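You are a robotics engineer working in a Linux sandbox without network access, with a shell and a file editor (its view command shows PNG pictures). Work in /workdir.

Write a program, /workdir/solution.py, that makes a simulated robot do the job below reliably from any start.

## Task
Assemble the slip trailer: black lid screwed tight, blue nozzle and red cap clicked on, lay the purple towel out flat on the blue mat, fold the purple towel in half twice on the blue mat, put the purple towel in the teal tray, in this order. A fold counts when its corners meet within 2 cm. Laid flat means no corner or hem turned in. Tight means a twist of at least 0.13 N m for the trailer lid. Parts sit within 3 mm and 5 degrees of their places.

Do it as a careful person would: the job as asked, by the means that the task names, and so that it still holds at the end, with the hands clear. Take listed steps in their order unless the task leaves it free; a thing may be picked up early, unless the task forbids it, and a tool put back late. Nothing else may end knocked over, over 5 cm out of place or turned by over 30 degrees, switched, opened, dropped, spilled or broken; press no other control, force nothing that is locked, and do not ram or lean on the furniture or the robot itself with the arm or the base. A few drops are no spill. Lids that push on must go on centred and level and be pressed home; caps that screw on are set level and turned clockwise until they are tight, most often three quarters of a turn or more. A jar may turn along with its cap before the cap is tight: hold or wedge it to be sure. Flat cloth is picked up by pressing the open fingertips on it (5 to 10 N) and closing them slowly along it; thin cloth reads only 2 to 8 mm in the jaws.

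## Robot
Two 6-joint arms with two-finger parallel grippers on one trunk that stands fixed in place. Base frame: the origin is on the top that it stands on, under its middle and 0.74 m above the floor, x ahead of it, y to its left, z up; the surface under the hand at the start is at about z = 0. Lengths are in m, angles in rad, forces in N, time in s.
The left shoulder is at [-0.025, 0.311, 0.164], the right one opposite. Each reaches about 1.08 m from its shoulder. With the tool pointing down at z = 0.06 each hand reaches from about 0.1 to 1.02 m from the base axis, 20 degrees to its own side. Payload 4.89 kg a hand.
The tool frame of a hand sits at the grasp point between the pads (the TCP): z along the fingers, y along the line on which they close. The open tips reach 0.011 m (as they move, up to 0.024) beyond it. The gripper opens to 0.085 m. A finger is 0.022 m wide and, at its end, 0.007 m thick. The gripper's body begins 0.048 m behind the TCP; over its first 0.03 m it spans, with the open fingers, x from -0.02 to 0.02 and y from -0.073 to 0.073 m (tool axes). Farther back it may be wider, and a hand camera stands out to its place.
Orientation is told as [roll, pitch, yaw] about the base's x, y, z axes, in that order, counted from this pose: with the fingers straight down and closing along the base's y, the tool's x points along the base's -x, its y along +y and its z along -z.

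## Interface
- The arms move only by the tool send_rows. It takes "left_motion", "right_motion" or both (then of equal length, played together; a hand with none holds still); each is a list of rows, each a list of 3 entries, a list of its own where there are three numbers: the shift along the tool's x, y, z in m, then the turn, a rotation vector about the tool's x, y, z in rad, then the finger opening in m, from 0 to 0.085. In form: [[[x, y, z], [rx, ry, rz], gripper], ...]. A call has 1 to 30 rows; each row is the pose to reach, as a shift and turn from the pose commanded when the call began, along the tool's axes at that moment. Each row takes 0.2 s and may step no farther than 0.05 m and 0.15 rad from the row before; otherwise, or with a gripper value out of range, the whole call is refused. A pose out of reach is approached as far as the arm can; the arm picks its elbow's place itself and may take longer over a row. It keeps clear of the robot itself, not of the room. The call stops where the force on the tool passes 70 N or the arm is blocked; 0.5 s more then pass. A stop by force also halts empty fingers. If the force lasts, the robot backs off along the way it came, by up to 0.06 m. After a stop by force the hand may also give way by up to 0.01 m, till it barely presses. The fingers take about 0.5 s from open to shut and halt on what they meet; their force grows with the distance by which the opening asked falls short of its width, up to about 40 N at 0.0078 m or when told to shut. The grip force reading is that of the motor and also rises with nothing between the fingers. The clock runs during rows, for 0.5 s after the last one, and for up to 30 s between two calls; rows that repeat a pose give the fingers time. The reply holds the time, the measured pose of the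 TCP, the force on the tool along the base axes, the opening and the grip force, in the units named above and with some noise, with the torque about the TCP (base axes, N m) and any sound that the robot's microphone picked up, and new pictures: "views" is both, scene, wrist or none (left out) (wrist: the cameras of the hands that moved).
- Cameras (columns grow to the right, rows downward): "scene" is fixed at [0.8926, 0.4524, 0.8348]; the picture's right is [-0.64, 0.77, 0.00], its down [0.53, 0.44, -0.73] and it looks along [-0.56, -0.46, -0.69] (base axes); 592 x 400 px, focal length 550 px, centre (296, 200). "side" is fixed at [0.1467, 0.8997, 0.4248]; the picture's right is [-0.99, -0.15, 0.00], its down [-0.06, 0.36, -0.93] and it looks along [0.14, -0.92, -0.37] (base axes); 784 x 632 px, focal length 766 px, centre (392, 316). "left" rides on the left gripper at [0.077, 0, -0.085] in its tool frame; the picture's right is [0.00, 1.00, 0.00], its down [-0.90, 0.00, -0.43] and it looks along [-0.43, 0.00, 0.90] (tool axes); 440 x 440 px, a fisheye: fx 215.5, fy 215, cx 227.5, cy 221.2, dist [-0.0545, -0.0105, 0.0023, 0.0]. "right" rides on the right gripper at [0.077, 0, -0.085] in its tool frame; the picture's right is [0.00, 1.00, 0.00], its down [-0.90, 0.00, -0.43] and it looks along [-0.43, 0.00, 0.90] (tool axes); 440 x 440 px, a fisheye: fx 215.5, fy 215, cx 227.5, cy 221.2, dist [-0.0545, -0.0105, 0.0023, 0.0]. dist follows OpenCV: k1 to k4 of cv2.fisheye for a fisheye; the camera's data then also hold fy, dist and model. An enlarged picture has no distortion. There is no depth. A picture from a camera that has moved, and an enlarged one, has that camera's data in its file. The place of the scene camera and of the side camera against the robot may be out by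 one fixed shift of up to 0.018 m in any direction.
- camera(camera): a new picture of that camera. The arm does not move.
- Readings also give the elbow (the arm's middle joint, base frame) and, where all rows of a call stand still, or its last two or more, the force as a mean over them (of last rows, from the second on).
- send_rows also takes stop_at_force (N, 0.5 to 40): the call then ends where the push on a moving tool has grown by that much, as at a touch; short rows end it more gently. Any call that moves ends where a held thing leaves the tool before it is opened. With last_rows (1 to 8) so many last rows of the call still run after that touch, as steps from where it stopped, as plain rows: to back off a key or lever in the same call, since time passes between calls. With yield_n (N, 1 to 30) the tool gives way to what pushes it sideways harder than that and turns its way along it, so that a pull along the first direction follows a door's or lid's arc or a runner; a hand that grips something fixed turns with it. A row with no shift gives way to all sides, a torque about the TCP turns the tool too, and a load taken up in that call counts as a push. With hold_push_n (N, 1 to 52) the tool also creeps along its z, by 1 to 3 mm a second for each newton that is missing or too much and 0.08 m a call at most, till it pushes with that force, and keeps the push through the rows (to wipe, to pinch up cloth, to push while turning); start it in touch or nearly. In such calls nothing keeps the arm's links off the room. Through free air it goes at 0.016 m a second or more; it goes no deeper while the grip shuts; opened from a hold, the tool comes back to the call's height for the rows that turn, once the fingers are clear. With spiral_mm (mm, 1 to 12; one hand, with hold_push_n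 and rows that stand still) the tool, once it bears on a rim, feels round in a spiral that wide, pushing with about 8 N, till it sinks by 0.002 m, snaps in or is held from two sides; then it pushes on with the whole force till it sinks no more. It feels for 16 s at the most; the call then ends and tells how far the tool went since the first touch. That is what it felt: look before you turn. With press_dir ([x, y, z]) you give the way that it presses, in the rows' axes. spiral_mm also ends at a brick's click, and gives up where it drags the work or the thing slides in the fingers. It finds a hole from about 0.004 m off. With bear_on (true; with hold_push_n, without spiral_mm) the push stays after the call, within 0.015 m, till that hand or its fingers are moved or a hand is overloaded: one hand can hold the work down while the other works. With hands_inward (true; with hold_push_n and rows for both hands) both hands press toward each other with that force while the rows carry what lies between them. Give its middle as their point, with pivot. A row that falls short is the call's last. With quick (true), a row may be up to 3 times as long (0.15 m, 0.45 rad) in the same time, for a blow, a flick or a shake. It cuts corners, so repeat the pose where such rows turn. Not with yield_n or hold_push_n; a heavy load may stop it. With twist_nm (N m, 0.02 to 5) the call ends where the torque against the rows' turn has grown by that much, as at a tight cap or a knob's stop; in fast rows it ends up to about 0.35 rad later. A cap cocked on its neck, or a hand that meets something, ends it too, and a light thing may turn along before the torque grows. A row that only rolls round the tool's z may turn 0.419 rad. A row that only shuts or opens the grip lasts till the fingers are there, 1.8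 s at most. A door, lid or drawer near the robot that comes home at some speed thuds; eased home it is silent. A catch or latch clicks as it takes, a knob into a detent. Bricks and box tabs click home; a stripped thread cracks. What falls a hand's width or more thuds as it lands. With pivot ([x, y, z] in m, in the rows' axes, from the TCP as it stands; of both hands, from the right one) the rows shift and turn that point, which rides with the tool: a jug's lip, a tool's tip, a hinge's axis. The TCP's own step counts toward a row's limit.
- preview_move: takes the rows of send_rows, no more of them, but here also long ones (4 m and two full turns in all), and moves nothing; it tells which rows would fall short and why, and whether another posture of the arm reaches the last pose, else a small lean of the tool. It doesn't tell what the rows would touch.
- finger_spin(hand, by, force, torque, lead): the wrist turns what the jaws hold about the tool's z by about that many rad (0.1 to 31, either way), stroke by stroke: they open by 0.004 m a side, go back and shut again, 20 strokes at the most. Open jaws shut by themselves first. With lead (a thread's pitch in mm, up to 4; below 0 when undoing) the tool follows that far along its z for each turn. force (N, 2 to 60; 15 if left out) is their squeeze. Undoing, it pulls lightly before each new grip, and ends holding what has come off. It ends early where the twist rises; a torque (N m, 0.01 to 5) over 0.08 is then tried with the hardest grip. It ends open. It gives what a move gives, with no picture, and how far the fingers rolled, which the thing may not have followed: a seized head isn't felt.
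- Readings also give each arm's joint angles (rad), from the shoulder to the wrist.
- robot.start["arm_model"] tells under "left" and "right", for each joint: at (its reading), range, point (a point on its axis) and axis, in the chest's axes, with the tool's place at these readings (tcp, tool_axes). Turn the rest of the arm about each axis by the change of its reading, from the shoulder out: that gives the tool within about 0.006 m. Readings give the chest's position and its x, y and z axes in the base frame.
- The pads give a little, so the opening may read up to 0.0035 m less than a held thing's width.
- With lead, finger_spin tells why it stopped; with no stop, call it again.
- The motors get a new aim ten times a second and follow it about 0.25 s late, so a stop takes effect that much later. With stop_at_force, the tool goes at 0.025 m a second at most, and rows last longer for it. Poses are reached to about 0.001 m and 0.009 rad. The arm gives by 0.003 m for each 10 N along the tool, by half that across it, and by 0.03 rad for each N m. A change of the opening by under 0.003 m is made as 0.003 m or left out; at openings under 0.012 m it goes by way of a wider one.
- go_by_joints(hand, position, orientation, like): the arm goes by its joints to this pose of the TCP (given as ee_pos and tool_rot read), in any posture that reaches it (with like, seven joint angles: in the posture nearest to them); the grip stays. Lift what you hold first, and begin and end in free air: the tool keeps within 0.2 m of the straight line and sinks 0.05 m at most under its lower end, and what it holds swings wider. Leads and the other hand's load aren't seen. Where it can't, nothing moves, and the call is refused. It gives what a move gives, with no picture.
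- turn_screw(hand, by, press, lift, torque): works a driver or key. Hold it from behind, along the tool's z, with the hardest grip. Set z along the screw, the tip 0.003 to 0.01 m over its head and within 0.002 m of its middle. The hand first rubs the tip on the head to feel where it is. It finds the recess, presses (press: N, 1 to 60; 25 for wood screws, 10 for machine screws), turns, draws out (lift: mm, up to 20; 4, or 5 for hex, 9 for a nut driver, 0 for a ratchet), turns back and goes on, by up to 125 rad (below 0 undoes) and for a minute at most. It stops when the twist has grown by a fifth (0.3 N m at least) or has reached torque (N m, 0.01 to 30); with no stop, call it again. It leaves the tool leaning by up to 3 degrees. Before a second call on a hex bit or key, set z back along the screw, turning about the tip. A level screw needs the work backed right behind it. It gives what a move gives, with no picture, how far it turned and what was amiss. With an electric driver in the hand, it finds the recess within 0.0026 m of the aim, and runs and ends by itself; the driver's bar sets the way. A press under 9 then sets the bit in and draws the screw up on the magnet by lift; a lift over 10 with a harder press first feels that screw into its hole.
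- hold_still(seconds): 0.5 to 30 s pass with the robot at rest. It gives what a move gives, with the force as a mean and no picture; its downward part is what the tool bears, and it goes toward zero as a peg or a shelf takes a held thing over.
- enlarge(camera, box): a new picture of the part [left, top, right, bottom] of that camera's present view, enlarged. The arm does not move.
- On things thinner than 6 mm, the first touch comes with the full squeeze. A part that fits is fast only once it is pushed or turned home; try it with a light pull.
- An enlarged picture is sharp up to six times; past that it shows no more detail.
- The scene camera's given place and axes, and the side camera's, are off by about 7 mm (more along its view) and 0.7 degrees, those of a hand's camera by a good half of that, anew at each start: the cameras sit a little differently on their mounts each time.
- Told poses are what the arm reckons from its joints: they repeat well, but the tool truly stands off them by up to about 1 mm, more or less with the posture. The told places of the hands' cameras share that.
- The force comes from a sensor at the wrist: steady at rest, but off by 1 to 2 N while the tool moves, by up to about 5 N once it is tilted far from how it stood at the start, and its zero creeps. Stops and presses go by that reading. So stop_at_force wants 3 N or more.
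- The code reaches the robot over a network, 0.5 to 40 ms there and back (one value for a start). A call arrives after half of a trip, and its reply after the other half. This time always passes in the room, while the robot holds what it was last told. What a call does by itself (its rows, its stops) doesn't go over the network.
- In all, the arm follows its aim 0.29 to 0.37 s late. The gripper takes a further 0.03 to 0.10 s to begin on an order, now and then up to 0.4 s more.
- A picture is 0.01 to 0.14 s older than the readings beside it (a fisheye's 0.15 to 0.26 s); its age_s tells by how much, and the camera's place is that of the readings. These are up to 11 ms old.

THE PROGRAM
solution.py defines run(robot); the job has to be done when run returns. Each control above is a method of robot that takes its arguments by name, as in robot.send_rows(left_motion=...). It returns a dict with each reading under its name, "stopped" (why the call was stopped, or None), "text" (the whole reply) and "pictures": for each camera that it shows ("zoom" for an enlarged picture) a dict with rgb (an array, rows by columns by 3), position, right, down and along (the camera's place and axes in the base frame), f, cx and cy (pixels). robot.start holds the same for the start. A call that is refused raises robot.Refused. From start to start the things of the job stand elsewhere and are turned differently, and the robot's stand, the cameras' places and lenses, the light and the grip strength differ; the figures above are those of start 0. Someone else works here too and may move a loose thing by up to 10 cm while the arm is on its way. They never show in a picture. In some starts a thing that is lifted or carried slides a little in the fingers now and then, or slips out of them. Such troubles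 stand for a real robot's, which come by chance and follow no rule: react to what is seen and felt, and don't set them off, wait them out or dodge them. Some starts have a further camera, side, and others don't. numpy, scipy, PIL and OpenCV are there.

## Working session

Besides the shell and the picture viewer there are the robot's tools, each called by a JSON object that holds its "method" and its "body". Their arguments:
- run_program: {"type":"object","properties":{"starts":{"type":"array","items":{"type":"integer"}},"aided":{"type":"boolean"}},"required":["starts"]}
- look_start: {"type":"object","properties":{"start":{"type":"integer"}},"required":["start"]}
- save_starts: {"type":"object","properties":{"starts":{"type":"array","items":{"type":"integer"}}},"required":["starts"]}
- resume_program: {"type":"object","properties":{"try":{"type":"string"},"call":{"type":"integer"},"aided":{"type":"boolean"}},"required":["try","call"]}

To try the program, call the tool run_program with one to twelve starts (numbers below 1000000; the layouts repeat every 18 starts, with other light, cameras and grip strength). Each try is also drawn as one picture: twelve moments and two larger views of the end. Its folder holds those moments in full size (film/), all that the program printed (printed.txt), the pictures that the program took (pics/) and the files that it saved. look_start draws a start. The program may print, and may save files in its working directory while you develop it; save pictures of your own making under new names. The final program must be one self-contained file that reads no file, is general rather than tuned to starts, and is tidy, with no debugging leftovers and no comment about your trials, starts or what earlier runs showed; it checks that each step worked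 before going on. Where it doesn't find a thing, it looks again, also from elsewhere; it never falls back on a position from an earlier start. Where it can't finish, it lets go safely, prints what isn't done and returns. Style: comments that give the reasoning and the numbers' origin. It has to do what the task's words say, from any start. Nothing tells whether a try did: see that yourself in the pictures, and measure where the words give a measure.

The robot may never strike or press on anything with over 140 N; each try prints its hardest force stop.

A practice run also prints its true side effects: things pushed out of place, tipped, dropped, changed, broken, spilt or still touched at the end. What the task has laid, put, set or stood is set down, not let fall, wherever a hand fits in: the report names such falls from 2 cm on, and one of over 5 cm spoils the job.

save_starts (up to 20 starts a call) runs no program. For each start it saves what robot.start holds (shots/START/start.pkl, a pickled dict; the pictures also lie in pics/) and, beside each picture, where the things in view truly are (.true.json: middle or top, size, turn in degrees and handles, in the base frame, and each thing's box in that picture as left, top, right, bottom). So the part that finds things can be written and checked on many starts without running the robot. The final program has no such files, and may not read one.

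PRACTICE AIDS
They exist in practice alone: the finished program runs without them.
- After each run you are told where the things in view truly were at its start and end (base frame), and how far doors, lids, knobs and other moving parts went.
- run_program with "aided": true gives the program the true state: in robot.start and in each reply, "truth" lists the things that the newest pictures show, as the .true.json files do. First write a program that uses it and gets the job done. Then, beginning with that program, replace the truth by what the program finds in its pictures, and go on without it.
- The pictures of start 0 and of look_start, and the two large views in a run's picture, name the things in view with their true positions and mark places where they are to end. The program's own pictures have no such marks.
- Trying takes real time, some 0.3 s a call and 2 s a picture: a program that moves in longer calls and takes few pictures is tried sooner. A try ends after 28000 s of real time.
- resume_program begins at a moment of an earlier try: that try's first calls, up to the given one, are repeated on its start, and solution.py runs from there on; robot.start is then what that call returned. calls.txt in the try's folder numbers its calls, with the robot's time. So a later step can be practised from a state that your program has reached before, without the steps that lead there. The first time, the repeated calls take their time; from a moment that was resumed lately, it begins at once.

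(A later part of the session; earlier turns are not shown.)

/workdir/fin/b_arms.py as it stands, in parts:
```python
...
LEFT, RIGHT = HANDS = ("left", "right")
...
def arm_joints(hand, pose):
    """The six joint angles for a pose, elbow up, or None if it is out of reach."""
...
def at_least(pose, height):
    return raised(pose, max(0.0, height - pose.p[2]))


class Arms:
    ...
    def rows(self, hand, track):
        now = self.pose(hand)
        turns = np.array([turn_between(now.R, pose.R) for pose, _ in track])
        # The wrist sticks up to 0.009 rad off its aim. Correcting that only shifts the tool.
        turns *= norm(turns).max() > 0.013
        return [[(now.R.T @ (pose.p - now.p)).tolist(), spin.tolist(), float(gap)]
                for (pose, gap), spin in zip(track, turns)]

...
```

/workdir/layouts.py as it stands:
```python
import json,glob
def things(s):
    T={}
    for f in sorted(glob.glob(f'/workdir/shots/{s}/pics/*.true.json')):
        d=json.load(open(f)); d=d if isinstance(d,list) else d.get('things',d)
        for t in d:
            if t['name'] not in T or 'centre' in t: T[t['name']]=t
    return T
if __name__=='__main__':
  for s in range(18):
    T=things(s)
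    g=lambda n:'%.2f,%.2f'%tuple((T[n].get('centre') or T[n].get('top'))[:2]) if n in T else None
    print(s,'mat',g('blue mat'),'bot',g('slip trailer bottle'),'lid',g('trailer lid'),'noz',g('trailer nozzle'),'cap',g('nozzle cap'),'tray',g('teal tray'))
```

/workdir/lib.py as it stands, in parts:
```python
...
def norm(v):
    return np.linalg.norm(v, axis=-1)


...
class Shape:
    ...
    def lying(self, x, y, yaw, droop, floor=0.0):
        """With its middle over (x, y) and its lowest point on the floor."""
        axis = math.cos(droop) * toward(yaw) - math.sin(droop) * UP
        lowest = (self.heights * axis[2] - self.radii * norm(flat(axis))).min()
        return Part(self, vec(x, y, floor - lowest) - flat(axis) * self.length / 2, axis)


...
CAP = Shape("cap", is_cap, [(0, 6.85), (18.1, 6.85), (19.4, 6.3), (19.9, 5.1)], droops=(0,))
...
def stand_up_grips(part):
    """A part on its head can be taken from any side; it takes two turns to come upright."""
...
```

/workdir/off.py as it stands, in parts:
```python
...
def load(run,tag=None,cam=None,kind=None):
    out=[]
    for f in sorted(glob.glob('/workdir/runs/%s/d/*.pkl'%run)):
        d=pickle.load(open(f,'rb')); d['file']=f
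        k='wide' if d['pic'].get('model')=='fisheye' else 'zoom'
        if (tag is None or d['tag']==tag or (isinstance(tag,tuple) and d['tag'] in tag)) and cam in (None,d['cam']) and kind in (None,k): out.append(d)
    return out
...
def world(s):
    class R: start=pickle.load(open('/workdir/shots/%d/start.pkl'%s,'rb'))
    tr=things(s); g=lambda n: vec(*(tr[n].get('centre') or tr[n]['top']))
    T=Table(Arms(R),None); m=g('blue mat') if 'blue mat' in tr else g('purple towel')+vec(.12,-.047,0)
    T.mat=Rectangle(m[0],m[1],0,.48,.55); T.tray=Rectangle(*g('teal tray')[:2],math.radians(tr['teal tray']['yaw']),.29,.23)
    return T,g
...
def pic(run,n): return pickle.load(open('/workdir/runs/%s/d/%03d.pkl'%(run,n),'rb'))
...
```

```bash
cd /workdir && awk '$1>=156 && $1<=165 || $1>=181 && $1<=184' runs/043_start6/log.txt | grep preview | cut -c1-400
```

```text
156 preview every row is in reach
161 preview right hand would fall short: row 9, 10 (row 9: joint 6 at its end (1 is at the shoulder); short by 0.001 m and 0.297 rad; another posture of the arm reaches the last pose)
162 preview right hand would fall short: row 9, 10 (row 9: joint 6 at its end (1 is at the shoulder); short by 0.001 m and 0.297 rad; another posture of the arm reaches the last pose)
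163 preview every row is in reach
181 preview right hand would fall short: row 9, 10 (row 9: joint 6 at its end (1 is at the shoulder); short by 0.002 m and 0.297 rad; another posture of the arm reaches the last pose)
182 preview right hand would fall short: row 9, 10 (row 9: joint 6 at its end (1 is at the shoulder); short by 0.002 m and 0.297 rad; another posture of the arm reaches the last pose)
183 preview every row is in reach
```

```bash
cd /workdir && python3 - <<'E'
from off import *
for s in (0,6,13):
    st=pickle.load(open('shots/%d/start.pkl'%s,'rb'))
    print(s,[ (j['at'],j['range']) for j in st['arm_model']['right']['joints']] if isinstance(st['arm_model']['right'],dict) and 'joints' in st['arm_model']['right'] else st['arm_model']['right'])
T,g=world(6)
d=pic('043_start6',160); print(d['last'])
cap=CAP.lying(.4996,-.2176,math.atan2(.3634,.9316),0)
gr=stand_up_grips(cap)[0]; print(gr, arm_joints(RIGHT,gr), arm_joints(RIGHT,at_least(gr,.07)))
E
grep -h "joint 6" runs/04[23]_start*/log.txt | cut -c1-200 | sort | uniq -c | sort -rn | head
```

```text
0 {'at': [-0.35116, -0.34069, 0.0, 1.95826, 1.62001, 1.56975, -0.35186], 'range': [[-2.96706, 2.96706], [-1.65806, 1.95477], [0.0, 0.0], [0.03491, 2.86234], [-1.15192, 4.76475], [-2.96706, 2.96706], [-3.05433, 3.05433]], 'point': [[0.06, -0.42, 0.0], [0.1075, -0.2904, 0.0], [0.1075, -0.2904, 0.0], [-0.0709, -0.3646, 0.4006], [0.2968, -0.4993, 0.3823], [0.3404, -0.38, 0.3823], [0.4346, -0.4144, 0.2825]], 'axis': [[0.0, 0.0, 1.0], [0.344, 0.939, 0.0], [0.0, 0.0, 0.0], [0.344, 0.939, 0.0], [-0.344, -0.939, 0.0], [-0.939, 0.344, -0.0025], [0.0027, 0.0002, -1.0]], 'slides': [False, False, False, False, False, False, False], 'tcp': [0.435, -0.4144, 0.1405], 'tool_axes': [[-1.0, -0.0006, -0.0027], [-0.0006, 1.0, 0.0002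], [0.0027, 0.0002, -1.0]]}
6 {'at': [-0.51313, -0.28623, 0.0, 1.90939, 1.62298, 1.57062, -0.5126], 'range': [[-2.96706, 2.96706], [-1.65806, 1.95477], [0.0, 0.0], [0.03491, 2.86234], [-1.15192, 4.76475], [-2.96706, 2.96706], [-3.05433, 3.05433]], 'point': [[0.06, -0.42, 0.0], [0.1277, -0.2998, 0.0], [0.1277, -0.2998, 0.0], [-0.0411, -0.355, 0.4077], [0.2999, -0.5471, 0.3873], [0.3623, -0.4365, 0.3873], [0.4494, -0.4855, 0.2873]], 'axis': [[0.0, 0.0, 1.0], [0.4908, 0.8713, 0.0], [0.0, 0.0, 0.0], [0.4908, 0.8713, 0.0], [-0.4908, -0.8713, 0.0], [-0.8713, 0.4908, 0.0001], [0.0, 0.0002, -1.0]], 'slides': [False, False, False, False, False, False, False], 'tcp': [0.4494, -0.4855, 0.1452], 'tool_axes': [[-1.0, 0.0004, 0.0], [0.0004, 1.0, 0.0002], [0.0, 0.0002, -1.0]]}
13 {'at': [0.00663, 0.25447, 0.0, 1.47253, 1.7277, 1.57097, 0.00663], 'range': [[-2.96706, 2.96706], [-1.65806, 1.95477], [0.0, 0.0], [0.03491, 2.86234], [-1.15192, 4.76475], [-2.96706, 2.96706], [-3.05433, 3.05433]], 'point': [[0.06, -0.42, 0.0], [0.0591, -0.282, 0.0], [0.0591, -0.282, 0.0], [0.1669, -0.4123, 0.4113], [0.5542, -0.4098, 0.3504], [0.5533, -0.2828, 0.3504], [0.6534, -0.2821, 0.2504]], 'axis': [[0.0, 0.0, 1.0], [-0.0066, 1.0, 0.0], [0.0, 0.0, 0.0], [-0.0066, 1.0, 0.0], [0.0066, -1.0, 0.0], [-1.0, -0.0066, -0.0007], [0.0007, -0.0003, -1.0]], 'slides': [False, False, False, False, False, False, False], 'tcp': [0.6535, -0.2822, 0.1084], 'tool_axes': [[-1.0, 0.0, -0.0007], [0.0, 1.0, -0.0003], [0.0007, -0.0003, -1.0]]}
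{'stopped': None, 'time': 273.7, 'left_ee_pos': [0.3801, 0.5503, 0.3498], 'left_tool_rot': [0.0, -0.003, -0.005], 'left_contact_force': [0.6, -1.5, 0.7], 'left_mean force': [0.52, -1.32, 0.7], 'left_torque': [0.22, 0.08, 0.0], 'left_finger_gap': 0.0853, 'left_finger_force': 0.1, 'left_joint angles': [-0.787, -0.419, 0.0, 1.888, 1.473, 1.567, -0.792], 'left_elbow': [-0.057, 0.2929, 0.5521], 'right_ee_pos': [0.5621, -0.1698, 0.1396], 'right_tool_rot': [0.002, -0.002, 0.698], 'right_contact_force': [0.9, 0.1, -1.5], 'right_mean force': [0.86, -0.07, -1.49], 'right_torque': [0.01, 0.12, -0.01], 'right_finger_gap': 0.0853, 'right_finger_force': 0.1, 'right_joint angles': [0.22, 0.248, 0.0, 1.843, 2.089, 1.569, -0.478], 'right_elbow': [0.16, -0.39, 0.5761], 'chest position': [0.0002, 0.0, 0.164], 'chest axes': [[1.0, 0.0, 0.0], [0.0, 1.0, 0.0], [0.0, 0.0, 1.0]], 'truth': [{'name': 'slip trailer bottle', 'centre': [0.626, -0.28, 0.042], 'size': [0.052, 0.052, 0.084], 'yaw': 12.0, 'tilt': 0, 'foot_top_z': [0.0, 0.084]}, {'name': 'trailer lid', 'centre': [0.626, -0.28, 0.083], 'size': [0.035, 0.035, 0.025], 'yaw': 49.0, 'tilt': 0, 'foot_top_z': [0.071, 0.096]}, {'name': 'trailer nozzle', 'centre': [0.626, -0.28, 0.103], 'size': [0.018, 0.018, 0.034], 'yaw': -34.0, 'tilt': 0, 'foot_top_z': [0.086, 0.12]}, {'name': 'nozzle cap', 'centre': [0.5, -0.218, 0.007], 'size': [0.015, 0.015, 0.02], 'yaw': 111.0, 'tilt': 90, 'foot_top_z': [-0.003, 0.017]}, {'name': 'purple towel', 'centre': [0.3, 0.072, 0.021], 'corners': [[0.402, 0.015, 0.003], [0.369, 0.157, 0.012], [0.239, 0.145, 0.012], [0.239, -0.026, 0.003]], 'top_z': 0.062, 'own_corners': [[0.219, 0.054, 0.003], [0.323, 0.148, 0.004], [0.432, 0.055, 0.003], [0.239, -0.026, 0.003]], 'lies_open': 0.29}, {'name': 'blue mat', 'top': [0.42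, 0.025, 0.0], 'size': [0.55, 0.48], 'yaw': -90.0}, {'name': 'teal tray', 'top': [0.343, -0.499, 0.004], 'size': [0.218, 0.278], 'yaw': -71.0}, {'name': 'clay pat', 'centre': [0.86, -0.3, 0.134], 'size': [0.051, 0.053, 0.028], 'yaw': -79.0, 'tilt': 0, 'foot_top_z': [0.12, 0.148]}, {'name': 'folded orange t-shirt', 'centre': [0.351, 0.45, 0.031], 'size': [0.189, 0.229, 0.021], 'yaw': -89.0, 'tilt': 0, 'foot_top_z': [0.021, 0.042]}, {'name': 'folded orange t-shirt', 'centre': [0.35, 0.442, 0.01], 'size': [0.189, 0.229, 0.021], 'yaw': -91.0, 'tilt': 0, 'foot_top_z': [-0.002, 0.022]}, {'name': 'clay pat', 'centre': [0.86, -0.375, 0.134], 'size': [0.052, 0.052, 0.028], 'yaw': -79.0, 'tilt': 0, 'foot_top_z': [0.12, 0.148]}, {'name': 'clay pat', 'centre': [0.86, -0.45, 0.134], 'size': [0.052, 0.052, 0.028], 'yaw': -81.0, 'tilt': 0, 'foot_top_z': [0.12, 0.148]}, {'name': 'teal tray', 'centre': [0.343, -0.499, 0.02], 'size': [0.29, 0.23, 0.04], 'yaw': 19.0, 'tilt': 0, 'foot_top_z': [0.0, 0.04]}]}
Pose(p=array([ 0.5069, -0.2147,  0.0268]), R=array([[ 0.9225,  0.3634, -0.13  ],
       [ 0.3599, -0.9316, -0.0507],
       [-0.1395,  0.    , -0.9902]])) [ 0.169   0.3355  2.0491 -0.1372  1.5989  2.9405] [ 0.169   0.2577  2.0092 -0.1372  1.5989  2.9405]
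      1 902 preview right hand would fall short: row 9, 10 (row 9: joint 6 at its end (1 is at the shoulder); short by 0.001 m and 0.384 rad; another posture of the arm reaches the last pose)
      1 901 preview right hand would fall short: row 9, 10 (row 9: joint 6 at its end (1 is at the shoulder); short by 0.001 m and 0.384 rad; another posture of the arm reaches the last pose)
      1 880 preview right hand would fall short: row 9, 10 (row 9: joint 6 at its end (1 is at the shoulder); short by 0.002 m and 0.384 rad; another posture of the arm reaches the last pose)
      1 879 preview right hand would fall short: row 9, 10 (row 9: joint 6 at its end (1 is at the shoulder); short by 0.002 m and 0.384 rad; another posture of the arm reaches the last pose)
      1 858 preview right hand would fall short: row 9, 10 (row 9: joint 6 at its end (1 is at the shoulder); short by 0.001 m and 0.384 rad; another posture of the arm reaches the last pose)
      1 857 preview right hand would fall short: row 9, 10 (row 9: joint 6 at its end (1 is at the shoulder); short by 0.001 m and 0.384 rad; another posture of the arm reaches the last pose)
      1 836 preview right hand would fall short: row 9, 10 (row 9: joint 6 at its end (1 is at the shoulder); short by 0.001 m and 0.384 rad; another posture of the arm reaches the last pose)
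      1 835 preview right hand would fall short: row 9, 10 (row 9: joint 6 at its end (1 is at the shoulder); short by 0.001 m and 0.384 rad; another posture of the arm reaches the last pose)
      1 815 preview right hand would fall short: row 9, 10 (row 9: joint 6 at its end (1 is at the shoulder); short by 0.001 m and 0.367 rad; another posture of the arm reaches the last pose)
      1 814 preview right hand would fall short: row 9, 10 (row 9: joint 6 at its end (1 is at the shoulder); short by 0.002 m and 0.367 rad; another posture of the arm reaches the last pose)
```

```bash
cd /workdir && python3 - <<'E'
p='fin/b_arms.py'; s=open(p).read()
s=s.replace("""        # The wrist sticks up to 0.009""","""        for before, spin in zip(turns, turns[1:]):
            if norm(spin - before) > math.pi:  # past half a turn: keep going the same way round
                spin *= 1 - 2 * math.pi / norm(spin)
        # The wrist sticks up to 0.009""")
open(p,'w').write(s)
E
cat src/base0.py | sed -n 1,200p
```

```text
import math, time, pickle, re
import numpy as np, cv2
from scipy.spatial.transform import Rotation as Rot
np.set_printoptions(precision=4, suppress=True, linewidth=200)
DOWN = np.diag([-1.0, 1.0, -1.0]); UP=np.array([0,0,1.0])
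def rpy_to_R(rpy): return Rot.from_euler('xyz', rpy).as_matrix() @ DOWN
def R_to_rpy(R): return Rot.from_matrix(R @ DOWN).as_euler('xyz')
def rv(v): return Rot.from_rotvec(v).as_matrix()
def log(R): return Rot.from_matrix(R).as_rotvec()
def Rz(a): return rv([0,0,a])
def Ry(a): return rv([0,a,0])
def Rx(a): return rv([a,0,0])
def down(yaw=0.0, pitch=0.0, roll=0.0): return Rz(yaw) @ Ry(pitch) @ Rx(roll) @ DOWN
def V(*a): return np.array(a,float)
def unit(v): return np.asarray(v,float)/np.linalg.norm(v)
QUIET=False
_LOG=open('log.txt','w') if __name__!='base0' else None
def say(*a): print(*a,file=_LOG,flush=True)
class Halt(Exception): pass
class Bot:
    def __init__(s, robot):
        s.r = robot; s.last = robot.start; s.grip = {}
        for h in ('left','right'):
            g=s.last[h+'_finger_gap']
            s.grip[h] = 0.0 if s.last[h+'_finger_force']>10 else min(0.085, g)
    def pose(s, h): return np.array(s.last[h+'_ee_pos']), rpy_to_R(s.last[h+'_tool_rot'])
    def p(s,h): return s.pose(h)[0]
    def R(s,h): return s.pose(h)[1]
    def path(s, ways, step=0.04, turn=0.13, hold=0, **kw):
        """ways: hand -> list of (p,R,g), None keeps"""
        poses={h:[] for h in ways}; cur={h:(*s.pose(h),s.grip[h]) for h in ways}
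        for i in range(len(next(iter(ways.values())))):
            nxt={h:tuple(c if v is None else (np.array(v,float) if k<2 else v) for k,(c,v) in enumerate(zip(cur[h],(list(ways[h][i])+[None,None])[:3]))) for h in ways}
            w={h:log(cur[h][1].T@nxt[h][1]) for h in ways}
            n=max([1]+[max(math.ceil(np.linalg.norm(nxt[h][0]-cur[h][0])/step), math.ceil(np.linalg.norm(w[h])/turn)) for h in ways])
            for h in ways:
                for k in range(1,n+1):
                    poses[h].append((cur[h][0]+(nxt[h][0]-cur[h][0])*k/n, cur[h][1]@rv(w[h]*k/n), nxt[h][2]))
            cur=nxt
        for h in ways: poses[h]+=[poses[h][-1]]*hold
        N=len(poses[h]); ch=math.ceil(N/math.ceil(N/30))
        for a in range(0,N,ch):
            args={}
            for h in ways:
                p0,R0=s.pose(h)
                args[h+'_motion']=[[(R0.T@(p-p0)).tolist(), log(R0.T@R).tolist(), float(g)] for p,R,g in poses[h][a:a+ch]]
                s.grip[h]=poses[h][a:a+ch][-1][2]
            s.last=s.r.send_rows(**args,**kw)
            err=max(np.linalg.norm(s.p(h)-poses[h][a:a+ch][-1][0]) for h in ways)
            for h in ways: s.log(h)
            if s.last["stopped"] or err>0.015:
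                s.extra()
                if not kw: raise Halt(str(s.last['stopped'])+' err %.3f'%err)
                return s.last
        return s.last
    def extra(s):
        x=[l[:150] for l in s.last['text'].split('\n') if not re.match(r'(left_|right_|chest|time|left joints|right joints)',l)]
        if x: say('   >>',x)
    def move(s,h,p=None,R=None,g=None,**kw): return s.path({h:[(p,R,g)]},**kw)
    def rel(s, rows, **kw):
        """rows: hand -> list of (shift in base axes, g)"""
        args={}
        for h,rs in rows.items():
            R=s.R(h); args[h+'_motion']=[[(R.T@np.array(d,float)).tolist(),[0,0,0],float(g)] for d,g in rs]; s.grip[h]=rs[-1][1]
        s.last=s.r.send_rows(**args,**kw)
        for h in rows: s.log(h)
        s.extra(); return s.last
    def call(s,name,h=None,**kw):
        if h: kw['hand']=h
        s.last=getattr(s.r,name)(**kw)
        for k in ([h] if h else ['left','right']): s.log(k)
        s.extra(); return s.last
    def log(s,h):
        if QUIET: return
        l=s.last
        say(h[0], 't',l['time'], l[h+'_ee_pos'], l[h+'_tool_rot'], 'F',l[h+'_contact_force'],'T',l[h+'_torque'],'gap',l[h+'_finger_gap'],l[h+'_finger_force'], 'STOP' if l['stopped'] else '')
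    def pic(s, cam):
        o = s.r.camera(camera=cam); s.tr=o; return o['pictures'][cam]
    def zoom(s, cam, box):
        o = s.r.enlarge(camera=cam, box=[int(b) for b in box]); s.tr=o; return o['pictures']['zoom']
    def cam(s,h):
        pp,RR=s.pose(h)
        return dict(position=pp+RR@V(0.077,0,-0.085),right=RR[:,1],down=RR@V(-0.903,0,-0.43),along=RR@V(-0.43,0,0.903),f=215.5,fy=215,cx=227.5,cy=221.2,dist=[-0.0545,-0.0105,0.0023,0],model='fisheye')
    def zoom_at(s,h,P,w):
        u=np.clip(project(s.cam(h),P),w,440-w); return s.zoom(h,[u[0]-w,u[1]-w,u[0]+w,u[1]+w])
def project(pic, P):
    P=np.asarray(P,float); d=P-pic['position']
    x,y,z = d@pic['right'], d@pic['down'], d@pic['along']
    if pic.get('model')=='fisheye':
        r=np.hypot(x,y)+1e-12; t=np.arctan2(r,z); k=pic['dist']
        td=t*(1+k[0]*t**2+k[1]*t**4+k[2]*t**6+k[3]*t**8)
        return np.stack([pic['cx']+pic['f']*td*x/r, pic['cy']+pic['fy']*td*y/r],-1)
    return np.stack([pic['cx']+pic['f']*x/z, pic['cy']+pic.get('fy',pic['f'])*y/z],-1)
def truth(o, name):
    r=[x for x in o['truth'] if x['name']==name]
    return r[-1] if r else None
def towel(b,cam='scene'):
    b.pic(cam); t=truth(b.tr,'purple towel'); print('TOWEL',t and [t.get(k) for k in ('own_corners','lies_open','top_z')]); return t
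def sweep(b, fns, T, **kw):
    """fns: hand -> f(s) giving (p,R) for s in 0..1; eased over T seconds"""
    n=int(round(T/0.2)); ss=0.5-0.5*np.cos(np.pi*np.arange(1,n+1)/n)
    return b.path({h:[(*f(x),None) for x in ss] for h,f in fns.items()}, step=0.0499, turn=0.149, **kw)
def ease(b, goals, T=None, **kw):
    fns={}; TT=1.2
    for h,(p,R) in goals.items():
        p0,R0=b.pose(h); p=p0 if p is None else np.array(p,float); w=log(R0.T@(R0 if R is None else R))
        fns[h]=(lambda x,p0=p0,R0=R0,p=p,w=w:(p0+(p-p0)*x,R0@rv(w*x)))
        TT=max(TT,np.linalg.norm(p-p0)/0.13,np.linalg.norm(w)/0.45)
    return sweep(b,fns,T or TT,**kw)
def pinch(b, spots, g=0.04, push=6, ztouch=0.036):
    b.path({h:[(V(*b.p(h)[:2],max(0.16,b.p(h)[2])),None,g),(V(c[0],c[1],0.16),down(y),g),(V(c[0],c[1],ztouch),None,None)] for h,(c,y) in spots.items()})
    for h,(c,y) in spots.items():
        b.move(h,V(c[0],c[1],0.01),down(y),stop_at_force=3,step=0.01)
        b.rel({h:[([0,0,0],x) for x in (g,g,*np.arange(g-0.007,0.0119,-0.007),0,0)]},hold_push_n=push)
def overview(b,h='left',p=(0.42,0.125,0.38)):
    b.move(h,V(*p),down(),0.085); return towel(b,h)
def wrap(a,c=0.0,period=2*np.pi): return c+(a-c+period/2)%period-period/2
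def hem_pinch(b, spots, g=0.036, push=6, ztouch=0.036, inset=0.005):
    """spots: hand -> (point on hem, outward unit vector, yaw)"""
    cs={h:(c-n*(inset+g/2),y) for h,(c,n,y) in spots.items()}
    b.path({h:[(V(*b.p(h)[:2],max(0.16,b.p(h)[2])),None,g),(V(c[0],c[1],0.16),down(y),g),(V(c[0],c[1],ztouch),None,None)] for h,(c,y) in cs.items()})
    for h,(c,y) in cs.items():
        n=spots[h][1]
        b.move(h,V(c[0],c[1],0.01),down(y),stop_at_force=3,step=0.01)
        b.rel({h:[(-n*(g-max(x,0.006))/2,x) for x in (g,g,*np.arange(g-0.006,0.0119,-0.006),0,0)]},hold_push_n=push)
def flat(v): return V(v[0],v[1],0)
def perp(v): return V(-v[1],v[0],0)
def ang(v): return math.atan2(v[1],v[0])
def release(b,hs,g=0.04):
    b.path({h:[(None,None,g)] for h in hs},hold=1)
    b.path({h:[(b.p(h)+V(0,0,0.15),None,g)] for h in hs})
BOTH=('left','right')
def tip(g): return 0.011+math.sqrt(0.0575**2-(g/2-0.0055)**2)-0.044
def twist(b,h,a,g,n=None,hold=0,**kw):
    n=n or max(1,math.ceil(abs(a)/0.1))
    return b.call('send_rows',**{h+'_motion':[[[0,0,0],[0,0,a*min(k,n)/n],g] for k in range(1,n+1+hold)]},**kw)
def corners(b,cam='scene'): return np.array(towel(b,cam)['own_corners'])
def hem(b, spots, g=0.04, push=10, inset=0.006, ztouch=0.036, zup=0.12):
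    """spots: hand -> (point on hem, outward unit vector, yaw)"""
    cs={h:(c-n*(inset+g/2),y) for h,(c,n,y) in spots.items()}
    b.path({h:[(V(*b.p(h)[:2],max(zup,b.p(h)[2])),None,g),(V(c[0],c[1],zup),down(y),g),(V(c[0],c[1],ztouch),None,None)] for h,(c,y) in cs.items()})
    for h,(c,y) in cs.items():
        n=spots[h][1]
        b.move(h,V(c[0],c[1],0.01),down(y),stop_at_force=3,step=0.01)
        b.rel({h:[(-n*(g-max(x,0.006))/2,x) for x in (g,g,*np.arange(g-0.007,0.0119,-0.007),0,0)]},hold_push_n=push)
        print('hem',h[0],b.last[h+'_finger_gap'],end='; ')
```

```bash
cd /workdir && cat exp/common.py; echo ------; cat exp/e26.py; echo ------; cat exp/e30.py
```

```text
def look(b,M):
    b.path({'right':[(V(0.45,-0.3,0.3),down(),None)],'left':[(M+V(0.08,0,0.33),down(),0.085)]})
    C=corners(b,'left'); b.pic('side'); return C
def mid(b, spots, g=0.04, push=10, ztouch=0.04, zup=0.12):
    b.path({h:[(V(*b.p(h)[:2],max(zup,b.p(h)[2])),None,g),(V(c[0],c[1],zup),down(y),g),(V(c[0],c[1],ztouch),None,None)] for h,(c,y) in spots.items()})
    for h,(c,y) in spots.items():
        b.move(h,V(c[0],c[1],0.01),down(y),stop_at_force=3,step=0.01)
        b.rel({h:[((0,0,0),x) for x in (g,g,*np.arange(g-0.007,0.0119,-0.007),0,0)]},hold_push_n=push)
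        print("pinch",h[0],b.last[h+"_finger_gap"],end="; ")
def spread(C):
    D=C[:,None]-C[None]; print('SPREAD xy %.1f 3d %.1f'%(1e3*np.linalg.norm(D[...,:2],axis=2).max(),1e3*np.linalg.norm(D,axis=2).max()))
def lay(b,hs,d,run,z1,roll,T=None,brush=0.3):
    P={h:b.pose(h) for h in hs}; S=lambda s:min(1,s/0.9); ax=np.cross(UP,d)
    sweep(b,{h:(lambda s,p0=p0,R0=R0:(p0+d*run*s-UP*(p0[2]-z1)*(brush*S(s)+(1-brush)*S(s)**2.2),rv(ax*roll*S(s)**2)@R0)) for h,(p0,R0) in P.items()},T or 5.6)
def slide_off(b,hs,d):
    b.path({h:[(None,None,0.03)] for h in hs},hold=1); b.path({h:[(b.p(h)+0.04*d+0.02*UP,None,None)] for h in hs},step=0.02); b.path({h:[(b.p(h)+0.15*UP,None,None)] for h in hs})
def edge_pinch(b,h,c,n,yaw,g,inset,roll,push,keep=1.0):
    """c point on hem, n outward; roll>0 lowers the outer finger; keep=1: inner finger stays"""
    R=rv(np.cross(UP,n)*roll)@down(yaw); m=flat(c)-n*(inset+g/2)
    P=lambda z:m+UP*z-R[:,2]*tip(g)
    b.path({h:[(V(*b.p(h)[:2],max(0.1,b.p(h)[2])),None,g),(P(0.07),R,g),(P(0.022),None,None)]})
    b.move(h,P(-0.01),R,stop_at_force=3,step=0.01)
    b.rel({h:[(-keep*n*(g-max(x,0.008))/2,x) for x in (g,g,*np.arange(g-0.007,0.0119,-0.007),0,0)]},hold_push_n=push)
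def flip(b,h,goal,e,roll=1.2,rise=0.40):
    p0,R0=b.pose(h); T=tip(0.008); ax=np.cross(UP,e); p0=flat(p0+R0[:,2]*T); L=np.linalg.norm(goal-p0)
    roll-=math.asin(-R0[:,2]@e)
    def f(s):
        R=rv(ax*roll*s)@R0
        return p0+(goal-p0)*(1-math.cos(np.pi*s))/2+V(0,0,0.006+0.032*s+rise*L*math.sin(np.pi*s))-R[:,2]*T,R
    sweep(b,{h:f},6)
    b.pic(h); p=b.p(h)
    b.move(h,p+0.006*UP,None,0.03,hold=1)
    b.move(h,p+0.07*e+0.03*UP,step=0.01)
    b.move(h,b.p(h)+V(0,0,0.1))
import os,json
def claim():
    Q=json.load(open('/workdir/exp/queue.json'))
    for k,v in enumerate(Q):
        try: os.mkdir('/workdir/exp/claimed/%d'%k)
        except OSError: continue
        print('VARIANT',v); return v
    print('VARIANT last',Q[-1]); return Q[-1]
def cq(b,cam='scene'):
    b.pic(cam); t=truth(b.tr,'purple towel'); return np.array(t['own_corners'])
def rel(C,k=None,tag=''):
    k=int(np.argmin(C[:,2])) if k is None else k
    D=C[:,None]-C[None]
    print(tag,'ref',k,C[k],'others',[(i,*np.round(1e3*(C[i]-C[k])).astype(int).tolist()) for i in range(4) if i!=k],'xy %.1f 3d %.1f'%(1e3*np.linalg.norm(D[...,:2],axis=2).max(),1e3*np.linalg.norm(D,axis=2).max()))
TIP=tip(0.008)
def tipp(b,h): return b.p(h)+b.R(h)[:,2]*TIP
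def smooth(x): x=min(1,max(0,x)); return x*x*(3-2*x)
def lay2(b,hs,d,run,z1,roll0,roll1=0.0,T=5.6,brush=0.3,keep=0.6):
    """fingertips go down to z1 while dragging run along d; rolled roll0 (wrist leading) while the free end lands"""
    ax=np.cross(UP,d); P={h:(tipp(b,h),b.R(h)) for h in hs}; S=lambda s:min(1,s/0.9)
    def at(p,R0,a): R=rv(ax*a)@R0; return p-R[:,2]*TIP,R
    if roll0: sweep(b,{h:(lambda s,p0=p0,R0=R0:at(p0,R0,roll0*s)) for h,(p0,R0) in P.items()},max(1.2,roll0/0.4))
    sweep(b,{h:(lambda s,p0=p0,R0=R0:at(p0+d*run*s-UP*(p0[2]-z1)*(brush*S(s)+(1-brush)*S(s)**2.2),R0,roll0+(roll1-roll0)*smooth((s-0.9*keep)/(1-0.9*keep)))) for h,(p0,R0) in P.items()},T)
def flatten(b,M,C,W=0.18):
    pinch(b,{'left':(C[2]+V(-0.02,0.002,0),0.0)},push=10)
    ease(b,{'left':(V(0.33,M[1]+0.03,0.52),None)})
    ease(b,{'left':(M+V(0.0,-0.16,0.52),down(np.pi/2))})
    ease(b,{'left':(M+V(0.0,-0.16,0.47),None)})
    p0=b.p('left')
    sweep(b,{'left':lambda s:(p0+V(0,0.39*s,-0.36*s**1.2),down(np.pi/2))},4)
    b.move('right',V(M[0],M[1]-0.17,0.25),down(-np.pi/2),0.04); C=cq(b,'right')
    d=unit(flat(C[0]-b.p('left')))
    pinch(b,{'right':(C[0]-0.022*d,ang(d))},push=10)
    ease(b,{'left':(M+V(0.17,0.22,0.3),down(np.pi/2)),'right':(M+V(0.17,-0.215,0.3),down(-np.pi/2))})
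    ease(b,{h:(flat(b.p(h))+V(0,0,0.235),None) for h in BOTH})
    ease(b,{h:(flat(b.p(h))+V(-0.24,0,0.035),None) for h in BOTH},T=3)
    release(b,['right'])
    b.move('right',M+V(0.05,-0.08,0.25),down(-0.5)); C=cq(b,'right'); k=3
    e1=unit(flat(C[k]-C[2])); e2=perp(e1)*np.sign(perp(e1)@(C[k]-C[0]))
    hem(b,{'right':(C[k]-0.014*e1,e2,ang(e1))})
    ease(b,{'left':(M+V(-0.06,W,0.34),down(np.pi/4)),'right':(M+V(-0.06,-W,0.34),down(-np.pi/2))})
    ease(b,{h:(flat(b.p(h))+V(0,0,0.27),None) for h in BOTH})
    ease(b,{h:(flat(b.p(h))+V(0.25,0,0.03),None) for h in BOTH},T=3.6)
    release(b,BOTH)
def look(b,M):
    b.move('right',V(0.45,-0.3,0.3),down()); b.move('left',M+V(0.10,0,0.27),down(),0.085)
    return cq(b,'left')
def flip2(b,h,goal,e,roll=1.2,rise=0.40,s0=0.0,start=None):
    """goal: fingertip place; the arc runs from start (on the mat) and is joined at s0"""
    p0=flat(tipp(b,h)) if start is None else start; R0=b.R(h); ax=np.cross(UP,e); L=np.linalg.norm(goal-p0)
    r0=math.asin(-R0[:,2]@e); R0=rv(-ax*r0)@R0
    def f(s):
        R=rv(ax*(r0+(roll-r0)*max(0,(s-s0)/(1-s0))))@R0
        return p0+(goal-p0)*(1-math.cos(np.pi*s))/2+V(0,0,0.006+0.032*s+rise*L*math.sin(np.pi*s))-R[:,2]*TIP,R
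    if s0: ease(b,{h:f(s0)})
    sweep(b,{h:lambda s:f(s0+(1-s0)*s)},6*(1-s0)+s0*2)
    p=b.p(h)
    b.move(h,p+0.006*UP,None,0.03,hold=1)
    b.move(h,p+0.07*e+0.03*UP,step=0.01)
    b.move(h,b.p(h)+V(0,0,0.1))
def edge_pinch2(b,spots,n,g=0.056,inset=-0.006,roll=0.12,push=10):
    """spots: hand -> (point on hem, yaw); n outward"""
    Rs={h:rv(np.cross(UP,n)*roll)@down(y) for h,(c,y) in spots.items()}
    P=lambda h,z:flat(spots[h][0])-n*(inset+g/2)+UP*z-Rs[h][:,2]*tip(g)
    b.path({h:[(P(h,0.12),Rs[h],g),(P(h,0.026),None,None)] for h in spots})
    for h in spots: b.move(h,P(h,-0.01),Rs[h],stop_at_force=3,step=0.01)
    b.rel({h:[(-n*(g-max(x,0.008))/2,x) for x in (g,g,*np.arange(g-0.007,0.0119,-0.007),0,0)] for h in spots},hold_push_n=push)
    print('edge',[b.last[h+'_finger_gap'] for h in spots],end='; ')
def flip3(b,goals,e,roll=1.2,rise=0.40,zland=0.038,back=0.3,out=0.07,g=0.03,tug=0,up=0.03):
    ax=np.cross(UP,e); F={}; G={}
    for h,goal in goals.items():
        p0=flat(tipp(b,h)); R0=b.R(h); r0=math.asin(-R0[:,2]@e); R0=rv(-ax*r0)@R0; L=np.linalg.norm(goal-p0)
        def f(s,p0=p0,R0=R0,r0=r0,L=L,goal=goal):
            R=rv(ax*(r0+(roll-r0)*s))@R0
            return p0+(goal-p0)*(1-math.cos(np.pi*s))/2+V(0,0,0.006+(zland-0.006)*s+rise*L*math.sin(np.pi*s))-R[:,2]*TIP,R
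        def w(s,R0=R0,goal=goal):
            R=rv(ax*(roll-back*s))@R0
            return goal+out*s*e+UP*(zland+0.006+up*s)-R[:,2]*TIP,R
        F[h]=f; G[h]=w
    sweep(b,F,6)
    if tug: b.path({h:[(F[h](1)[0]+e*tug*k,None,None) for k in (0.5,1,1,0.5,0,0)] for h in goals})
    rel(cq(b,'left'),3,'held')
    b.path({h:[(*G[h](0),g)] for h in goals},hold=1)
    sweep(b,G,2)
    b.path({h:[(b.p(h)+0.1*UP,None,None)] for h in goals})
def fold1(b,M,C,xfar,yc,kroll):
    near,far=flat(C[0]+C[1])/2,flat(C[2]+C[3])/2; e=unit(far-near); W=np.linalg.norm(far-near)/2-0.014
    b.path({'left':[(near+V(0.014,0,0.25),down(ang(e)),0.04)],'right':[(far+V(0,-0.25,0.25),down(ang(e)),0.04)]})
    b.move('right',far+V(-0.014,0,0.25))
    mid(b,{'right':(far-0.014*e,ang(e)),"left":(near+0.014*e,ang(e))})
    ease(b,{h:(flat(b.p(h))+0.235*UP,None) for h in BOTH})
    c=V(xfar-0.133,yc+0.16,0.225)
    ease(b,{'right':(c+V(W,0,0),down()),'left':(c-V(W,0,0),down())})
    lay2(b,BOTH,V(0,-1,0),0.26,0.011,kroll)
    release(b,BOTH)

def carry(b,C,e,T,u,inset=0.04,side=0.07,g=0.06,roll=0.0,push=10,run=0.11,zland=0.028):
    h='right'; n=-perp(e); c=flat(C.mean(0))-inset*e+side*n
    b.move('left',V(0.4,0.5,0.35)); b.move(h,c+0.25*UP,down(ang(-n)))
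    mid(b,{h:(c,ang(-n))},g=g,ztouch=0.062,push=push)
    ease(b,{h:(b.p(h)+V(0,0,0.28)-0.03*e,None)}); rel(cq(b,'right'),3,'hang')
    d=-perp(u); c=T+(0.1-side)*u-0.09*d
    ease(b,{h:(c+0.3*UP,down(ang(u)))})
    ease(b,{h:(c+0.16*UP,None)})
    ease(b,{h:(c+(0.14-inset+0.02)*UP,None)})
    lay2(b,[h],d,run,zland,roll,T=3.6,brush=0.4)
    rel(cq(b,'right'),3,'landed')
    b.path({h:[(b.p(h)+d*(x-0.015)/2,None,x) for x in (*np.arange(0.025,g+0.006,0.01),g+0.005)]}); b.move(h,b.p(h)+V(0,0,0.15))
    b.move(h,T+V(0.06,0,0.16),down(),0.085); C=cq(b,h); rel(C,3,'TRAY'); print('drag dir',d)
def zs(b,P,w,cam='scene'):
    c=b.r.start['pictures'].get(cam) if cam in b.r.start.get('pictures',{}) else None
    if c is None: c=b.pic(cam); b.r.start.setdefault('pictures',{})[cam]=c
    u=project(c,P); H,W=c['rgb'].shape[:2]; u=np.clip(u,w,[W-w,H-w]); return b.zoom(cam,[u[0]-w,u[1]-w,u[0]+w,u[1]+w])
------
def run(robot):
    b=Bot(robot); v=claim(); M=np.array(truth(robot.start,'blue mat')['top'])
    O=M+V(0.03,-0.03,0) if M[1]>0.15 and M[0]<0.4 else M
    flatten(b,O,np.array(truth(robot.start,'purple towel')['own_corners']))
    C=look(b,M); d=lambda i,j:round(1e3*np.linalg.norm(C[i]-C[j])); print('FLAT',d(0,1),d(3,2),d(1,2),d(0,3),'diag',d(0,2),d(1,3))
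    yc=np.clip(M[1]-0.06,-0.03,0.11)
    fold1(b,M,C,M[0]+0.10,yc,v['kroll']); iA,iB,iC,iD=3,2,1,0
    C=look(b,M-V(0.06,0.05,0)); print('F1 B-A',1e3*(C[iB]-C[iA]),'C-D',1e3*(C[iC]-C[iD]),C[iA])
    B,A=flat(C[iA]),flat(C[iD]); e=unit(B-A); n=-perp(e); dd={'left':0.022,'right':0.172}
    b.move('left',A+dd['left']*n+V(0.02,0,0.2),down(ang(n))); b.move('right',A+dd['right']*n+V(0.02,-0.05,0.2),down(ang(-n)))
    edge_pinch2(b,{'left':(A+dd['left']*n,ang(n)),'right':(A+dd['right']*n,ang(-n))},-e)
    flip3(b,{h:B+dd[h]*n-((tipp(b,h)-A)@e)*e+v.get('over',0)*1e-3*e for h in BOTH},e,**v['flip'])
    C=look(b,M-V(0.04,0.05,0.08)); rel(C,iA,'F2')
    t=[x for x in robot.start['truth'] if x['name']=='teal tray' and 'top' in x][0]; y=math.radians(t['yaw']+90)
    carry(b,C,e,flat(t['top']),V(math.cos(y),math.sin(y),0),**v['carry'])
------
def scoop(b,h,c,n,yaw,g,out,roll,push):
    ax=np.cross(UP,n); R=rv(ax*roll)@down(yaw); m=flat(c)+n*(out-g/2*math.cos(roll))
    P=lambda z:m+UP*(z+g/2*math.sin(roll))-R[:,2]*tip(g)
    b.path({h:[(P(0.12),R,g),(P(0.022),None,None)]})
    b.move(h,P(-0.01),R,stop_at_force=3,step=0.01); z0=(b.p(h)-P(0))[2]
    y=R[:,1]*np.sign(R[:,1]@n); y=unit(flat(y))*y@unit(flat(y))*0+y if False else y
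    k=KEEP
    b.rel({h:[((-y*(1-k)-k*(n*(2*(y@n))-y))*(g-max(x,0.016))/2,x) for x in (g,g,*np.arange(g-0.006,0.0119,-0.006),0,0)]},hold_push_n=push)
    print('scoop touch %.4f gap'%z0,b.last[h+'_finger_gap'],'tip',tipp(b,h)-flat(c))
def run(robot):
    global KEEP
    b=Bot(robot); v=claim(); h='right'; C=cq(b,'left'); KEEP=v.get('keep',0)
    T=V(0.499,-0.397,0); y=math.radians(3); u=V(math.cos(y),math.sin(y),0); roll=v['roll']
    b.move('left',V(0.4,0.55,0.35))
    if v['edge']=='y': n=V(0,1,0); yaw=0; c=flat(C[3])-v['side']*V(1,0,0)+0.002*n; L=0.2; d=u; lat=perp(u)*(0.06-v['side'])*-1; half=0.139; zc=V(0,0,0)
    else: n=V(1,0,0); yaw=-np.pi/2; c=flat(C[3])-v['side']*V(0,1,0)+0.013*n; L=0.14; d=-perp(u); lat=u*(0.1-v['side']); half=0.109
    ease(b,{h:(c+0.25*UP,down(yaw))})
    scoop(b,h,c,n,yaw,v['g'],0.006,roll,v.get('push',10)); zs(b,tipp(b,h)+0.02*UP,40); rel(cq(b,'right'),3,'gripped')
    p0=tipp(b,h); R0=b.R(h); L-=(c-p0)@n
    sweep(b,{h:lambda s:(p0-n*(L-0.03)*s+UP*(L+0.02)*math.sin(s*np.pi/2)-R0[:,2]*TIP,R0)},3)
    ease(b,{h:(flat(b.p(h))+0.34*UP,None)}); rel(cq(b,'right'),3,'hang'); zs(b,tipp(b,h)-0.07*UP,75)
    c=T+lat-(half-0.015)*d; R=Rz(ang(d)-ang(n))@R0
    ease(b,{h:(c+0.32*UP-R[:,2]*TIP,R)})
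    ease(b,{h:(c+(L+0.04)*UP-R[:,2]*TIP,None)})
    lay2(b,[h],d,L+0.012,v.get('zl',0.016),0,T=4.4,brush=0.4)
    rel(cq(b,'right'),3,'landed'); g=v['g']; zs(b,tipp(b,h)+0.02*UP,50); p=b.p(h); y=R[:,1]*np.sign(R[:,1]@d)
    b.path({h:[(p+(d*(y@d)-UP*y[2])*(x-0.015)/2,None,x) for x in (*np.arange(0.025,g+0.001,0.01),g)]}); b.move(h,b.p(h)+V(0,0,0.12)+0.03*d)
    b.move(h,T+V(0.06,0,0.16),down(),0.085); C=cq(b,h); rel(C,3,'TRAY'); print(d); zs(b,T+0.02*UP,90)
```

```bash
cd /workdir && ls runs/030_start11 runs/030_start11/pics | head -60; cat runs/030_start11/printed.txt | head -40; cat mont.py; df -h . | tail -1
```

```text
runs/030_start11:
calls.txt
film
film.png
log.txt
pics
printed.txt
solution.py

runs/030_start11/pics:
000_left.json
000_left.png
000_right.json
000_right.png
000_scene.json
000_scene.png
000_side.json
000_side.png
013_right.json
013_right.png
026_right.json
026_right.png
041_left.json
041_left.png
062_left.json
062_left.png
072_left.json
072_left.png
080_left.json
080_left.png
089_right.json
089_right.png
096_right.json
096_right.png
100_right.json
100_right.png
VARIANT {'kroll': 0.8, 'flip': {'roll': 0.7, 'back': 0.1, 'g': 0.045}, 'carry': {'roll': 0.5}}
hem r 0.0044; FLAT 397 388 266 267 diag 478 470
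pinch r 0.0041; pinch l 0.0044; F1 B-A [12.  0.  6.] C-D [13.  5.  6.] [0.512 0.143 0.003]
edge [0.0071, 0.0122]; held ref 3 [0.507 0.146 0.003] others [(0, -44, -4, 33), (1, -18, 0, 56), (2, 11, 0, 7)] xy 55.1 3d 61.0
F2 ref 3 [0.507 0.146 0.003] others [(0, -3, -2, 23), (1, 12, 1, 15), (2, 11, 0, 7)] xy 15.3 3d 23.3
pinch r 0.016; hang ref 3 [0.464 0.139 0.254] others [(0, 10, -8, 48), (1, 22, -6, 33), (2, 15, -6, 17)] xy 22.8 3d 49.7
landed ref 3 [ 0.598 -0.403  0.007] others [(0, -15, -45, 35), (1, -11, -53, 15), (2, -7, -47, 4)] xy 54.1 3d 58.9
TRAY ref 3 [ 0.599 -0.402  0.007] others [(0, 3, -48, 18), (1, 5, -58, 7), (2, 6, -54, 2)] xy 58.2 3d 58.6
drag dir [ 0.0523 -0.9986 -0.    ]
import sys,glob
from PIL import Image, ImageDraw
out=sys.argv[1]; cols=int(sys.argv[2]); size=int(sys.argv[3]); fs=sys.argv[4:]
ims=[Image.open(f).convert('RGB') for f in fs]
ims=[i.resize((size,int(i.height*size/i.width)),Image.LANCZOS) for i in ims]
h=max(i.height for i in ims)
W=Image.new('RGB',(size*cols,h*((len(ims)+cols-1)//cols)))
for k,(i,f) in enumerate(zip(ims,fs)):
    ImageDraw.Draw(i).text((3,3),f.split('/')[-1],fill=(255,255,0))
    W.paste(i,((k%cols)*size,(k//cols)*h))
W.save(out)
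/dev/vda        252G  2.9G   79G   4% /
```

```bash
cd /workdir && p=runs/030_start11/pics; python3 mont.py v/m.png 3 440 $p/013_right.png $p/026_right.png $p/041_left.png $p/062_left.png $p/080_left.png runs/037_*/pics/$(ls runs/037_*/pics | grep right.png | tail -1) 2>&1 || ls runs/037*
```

```text
(no output)
```

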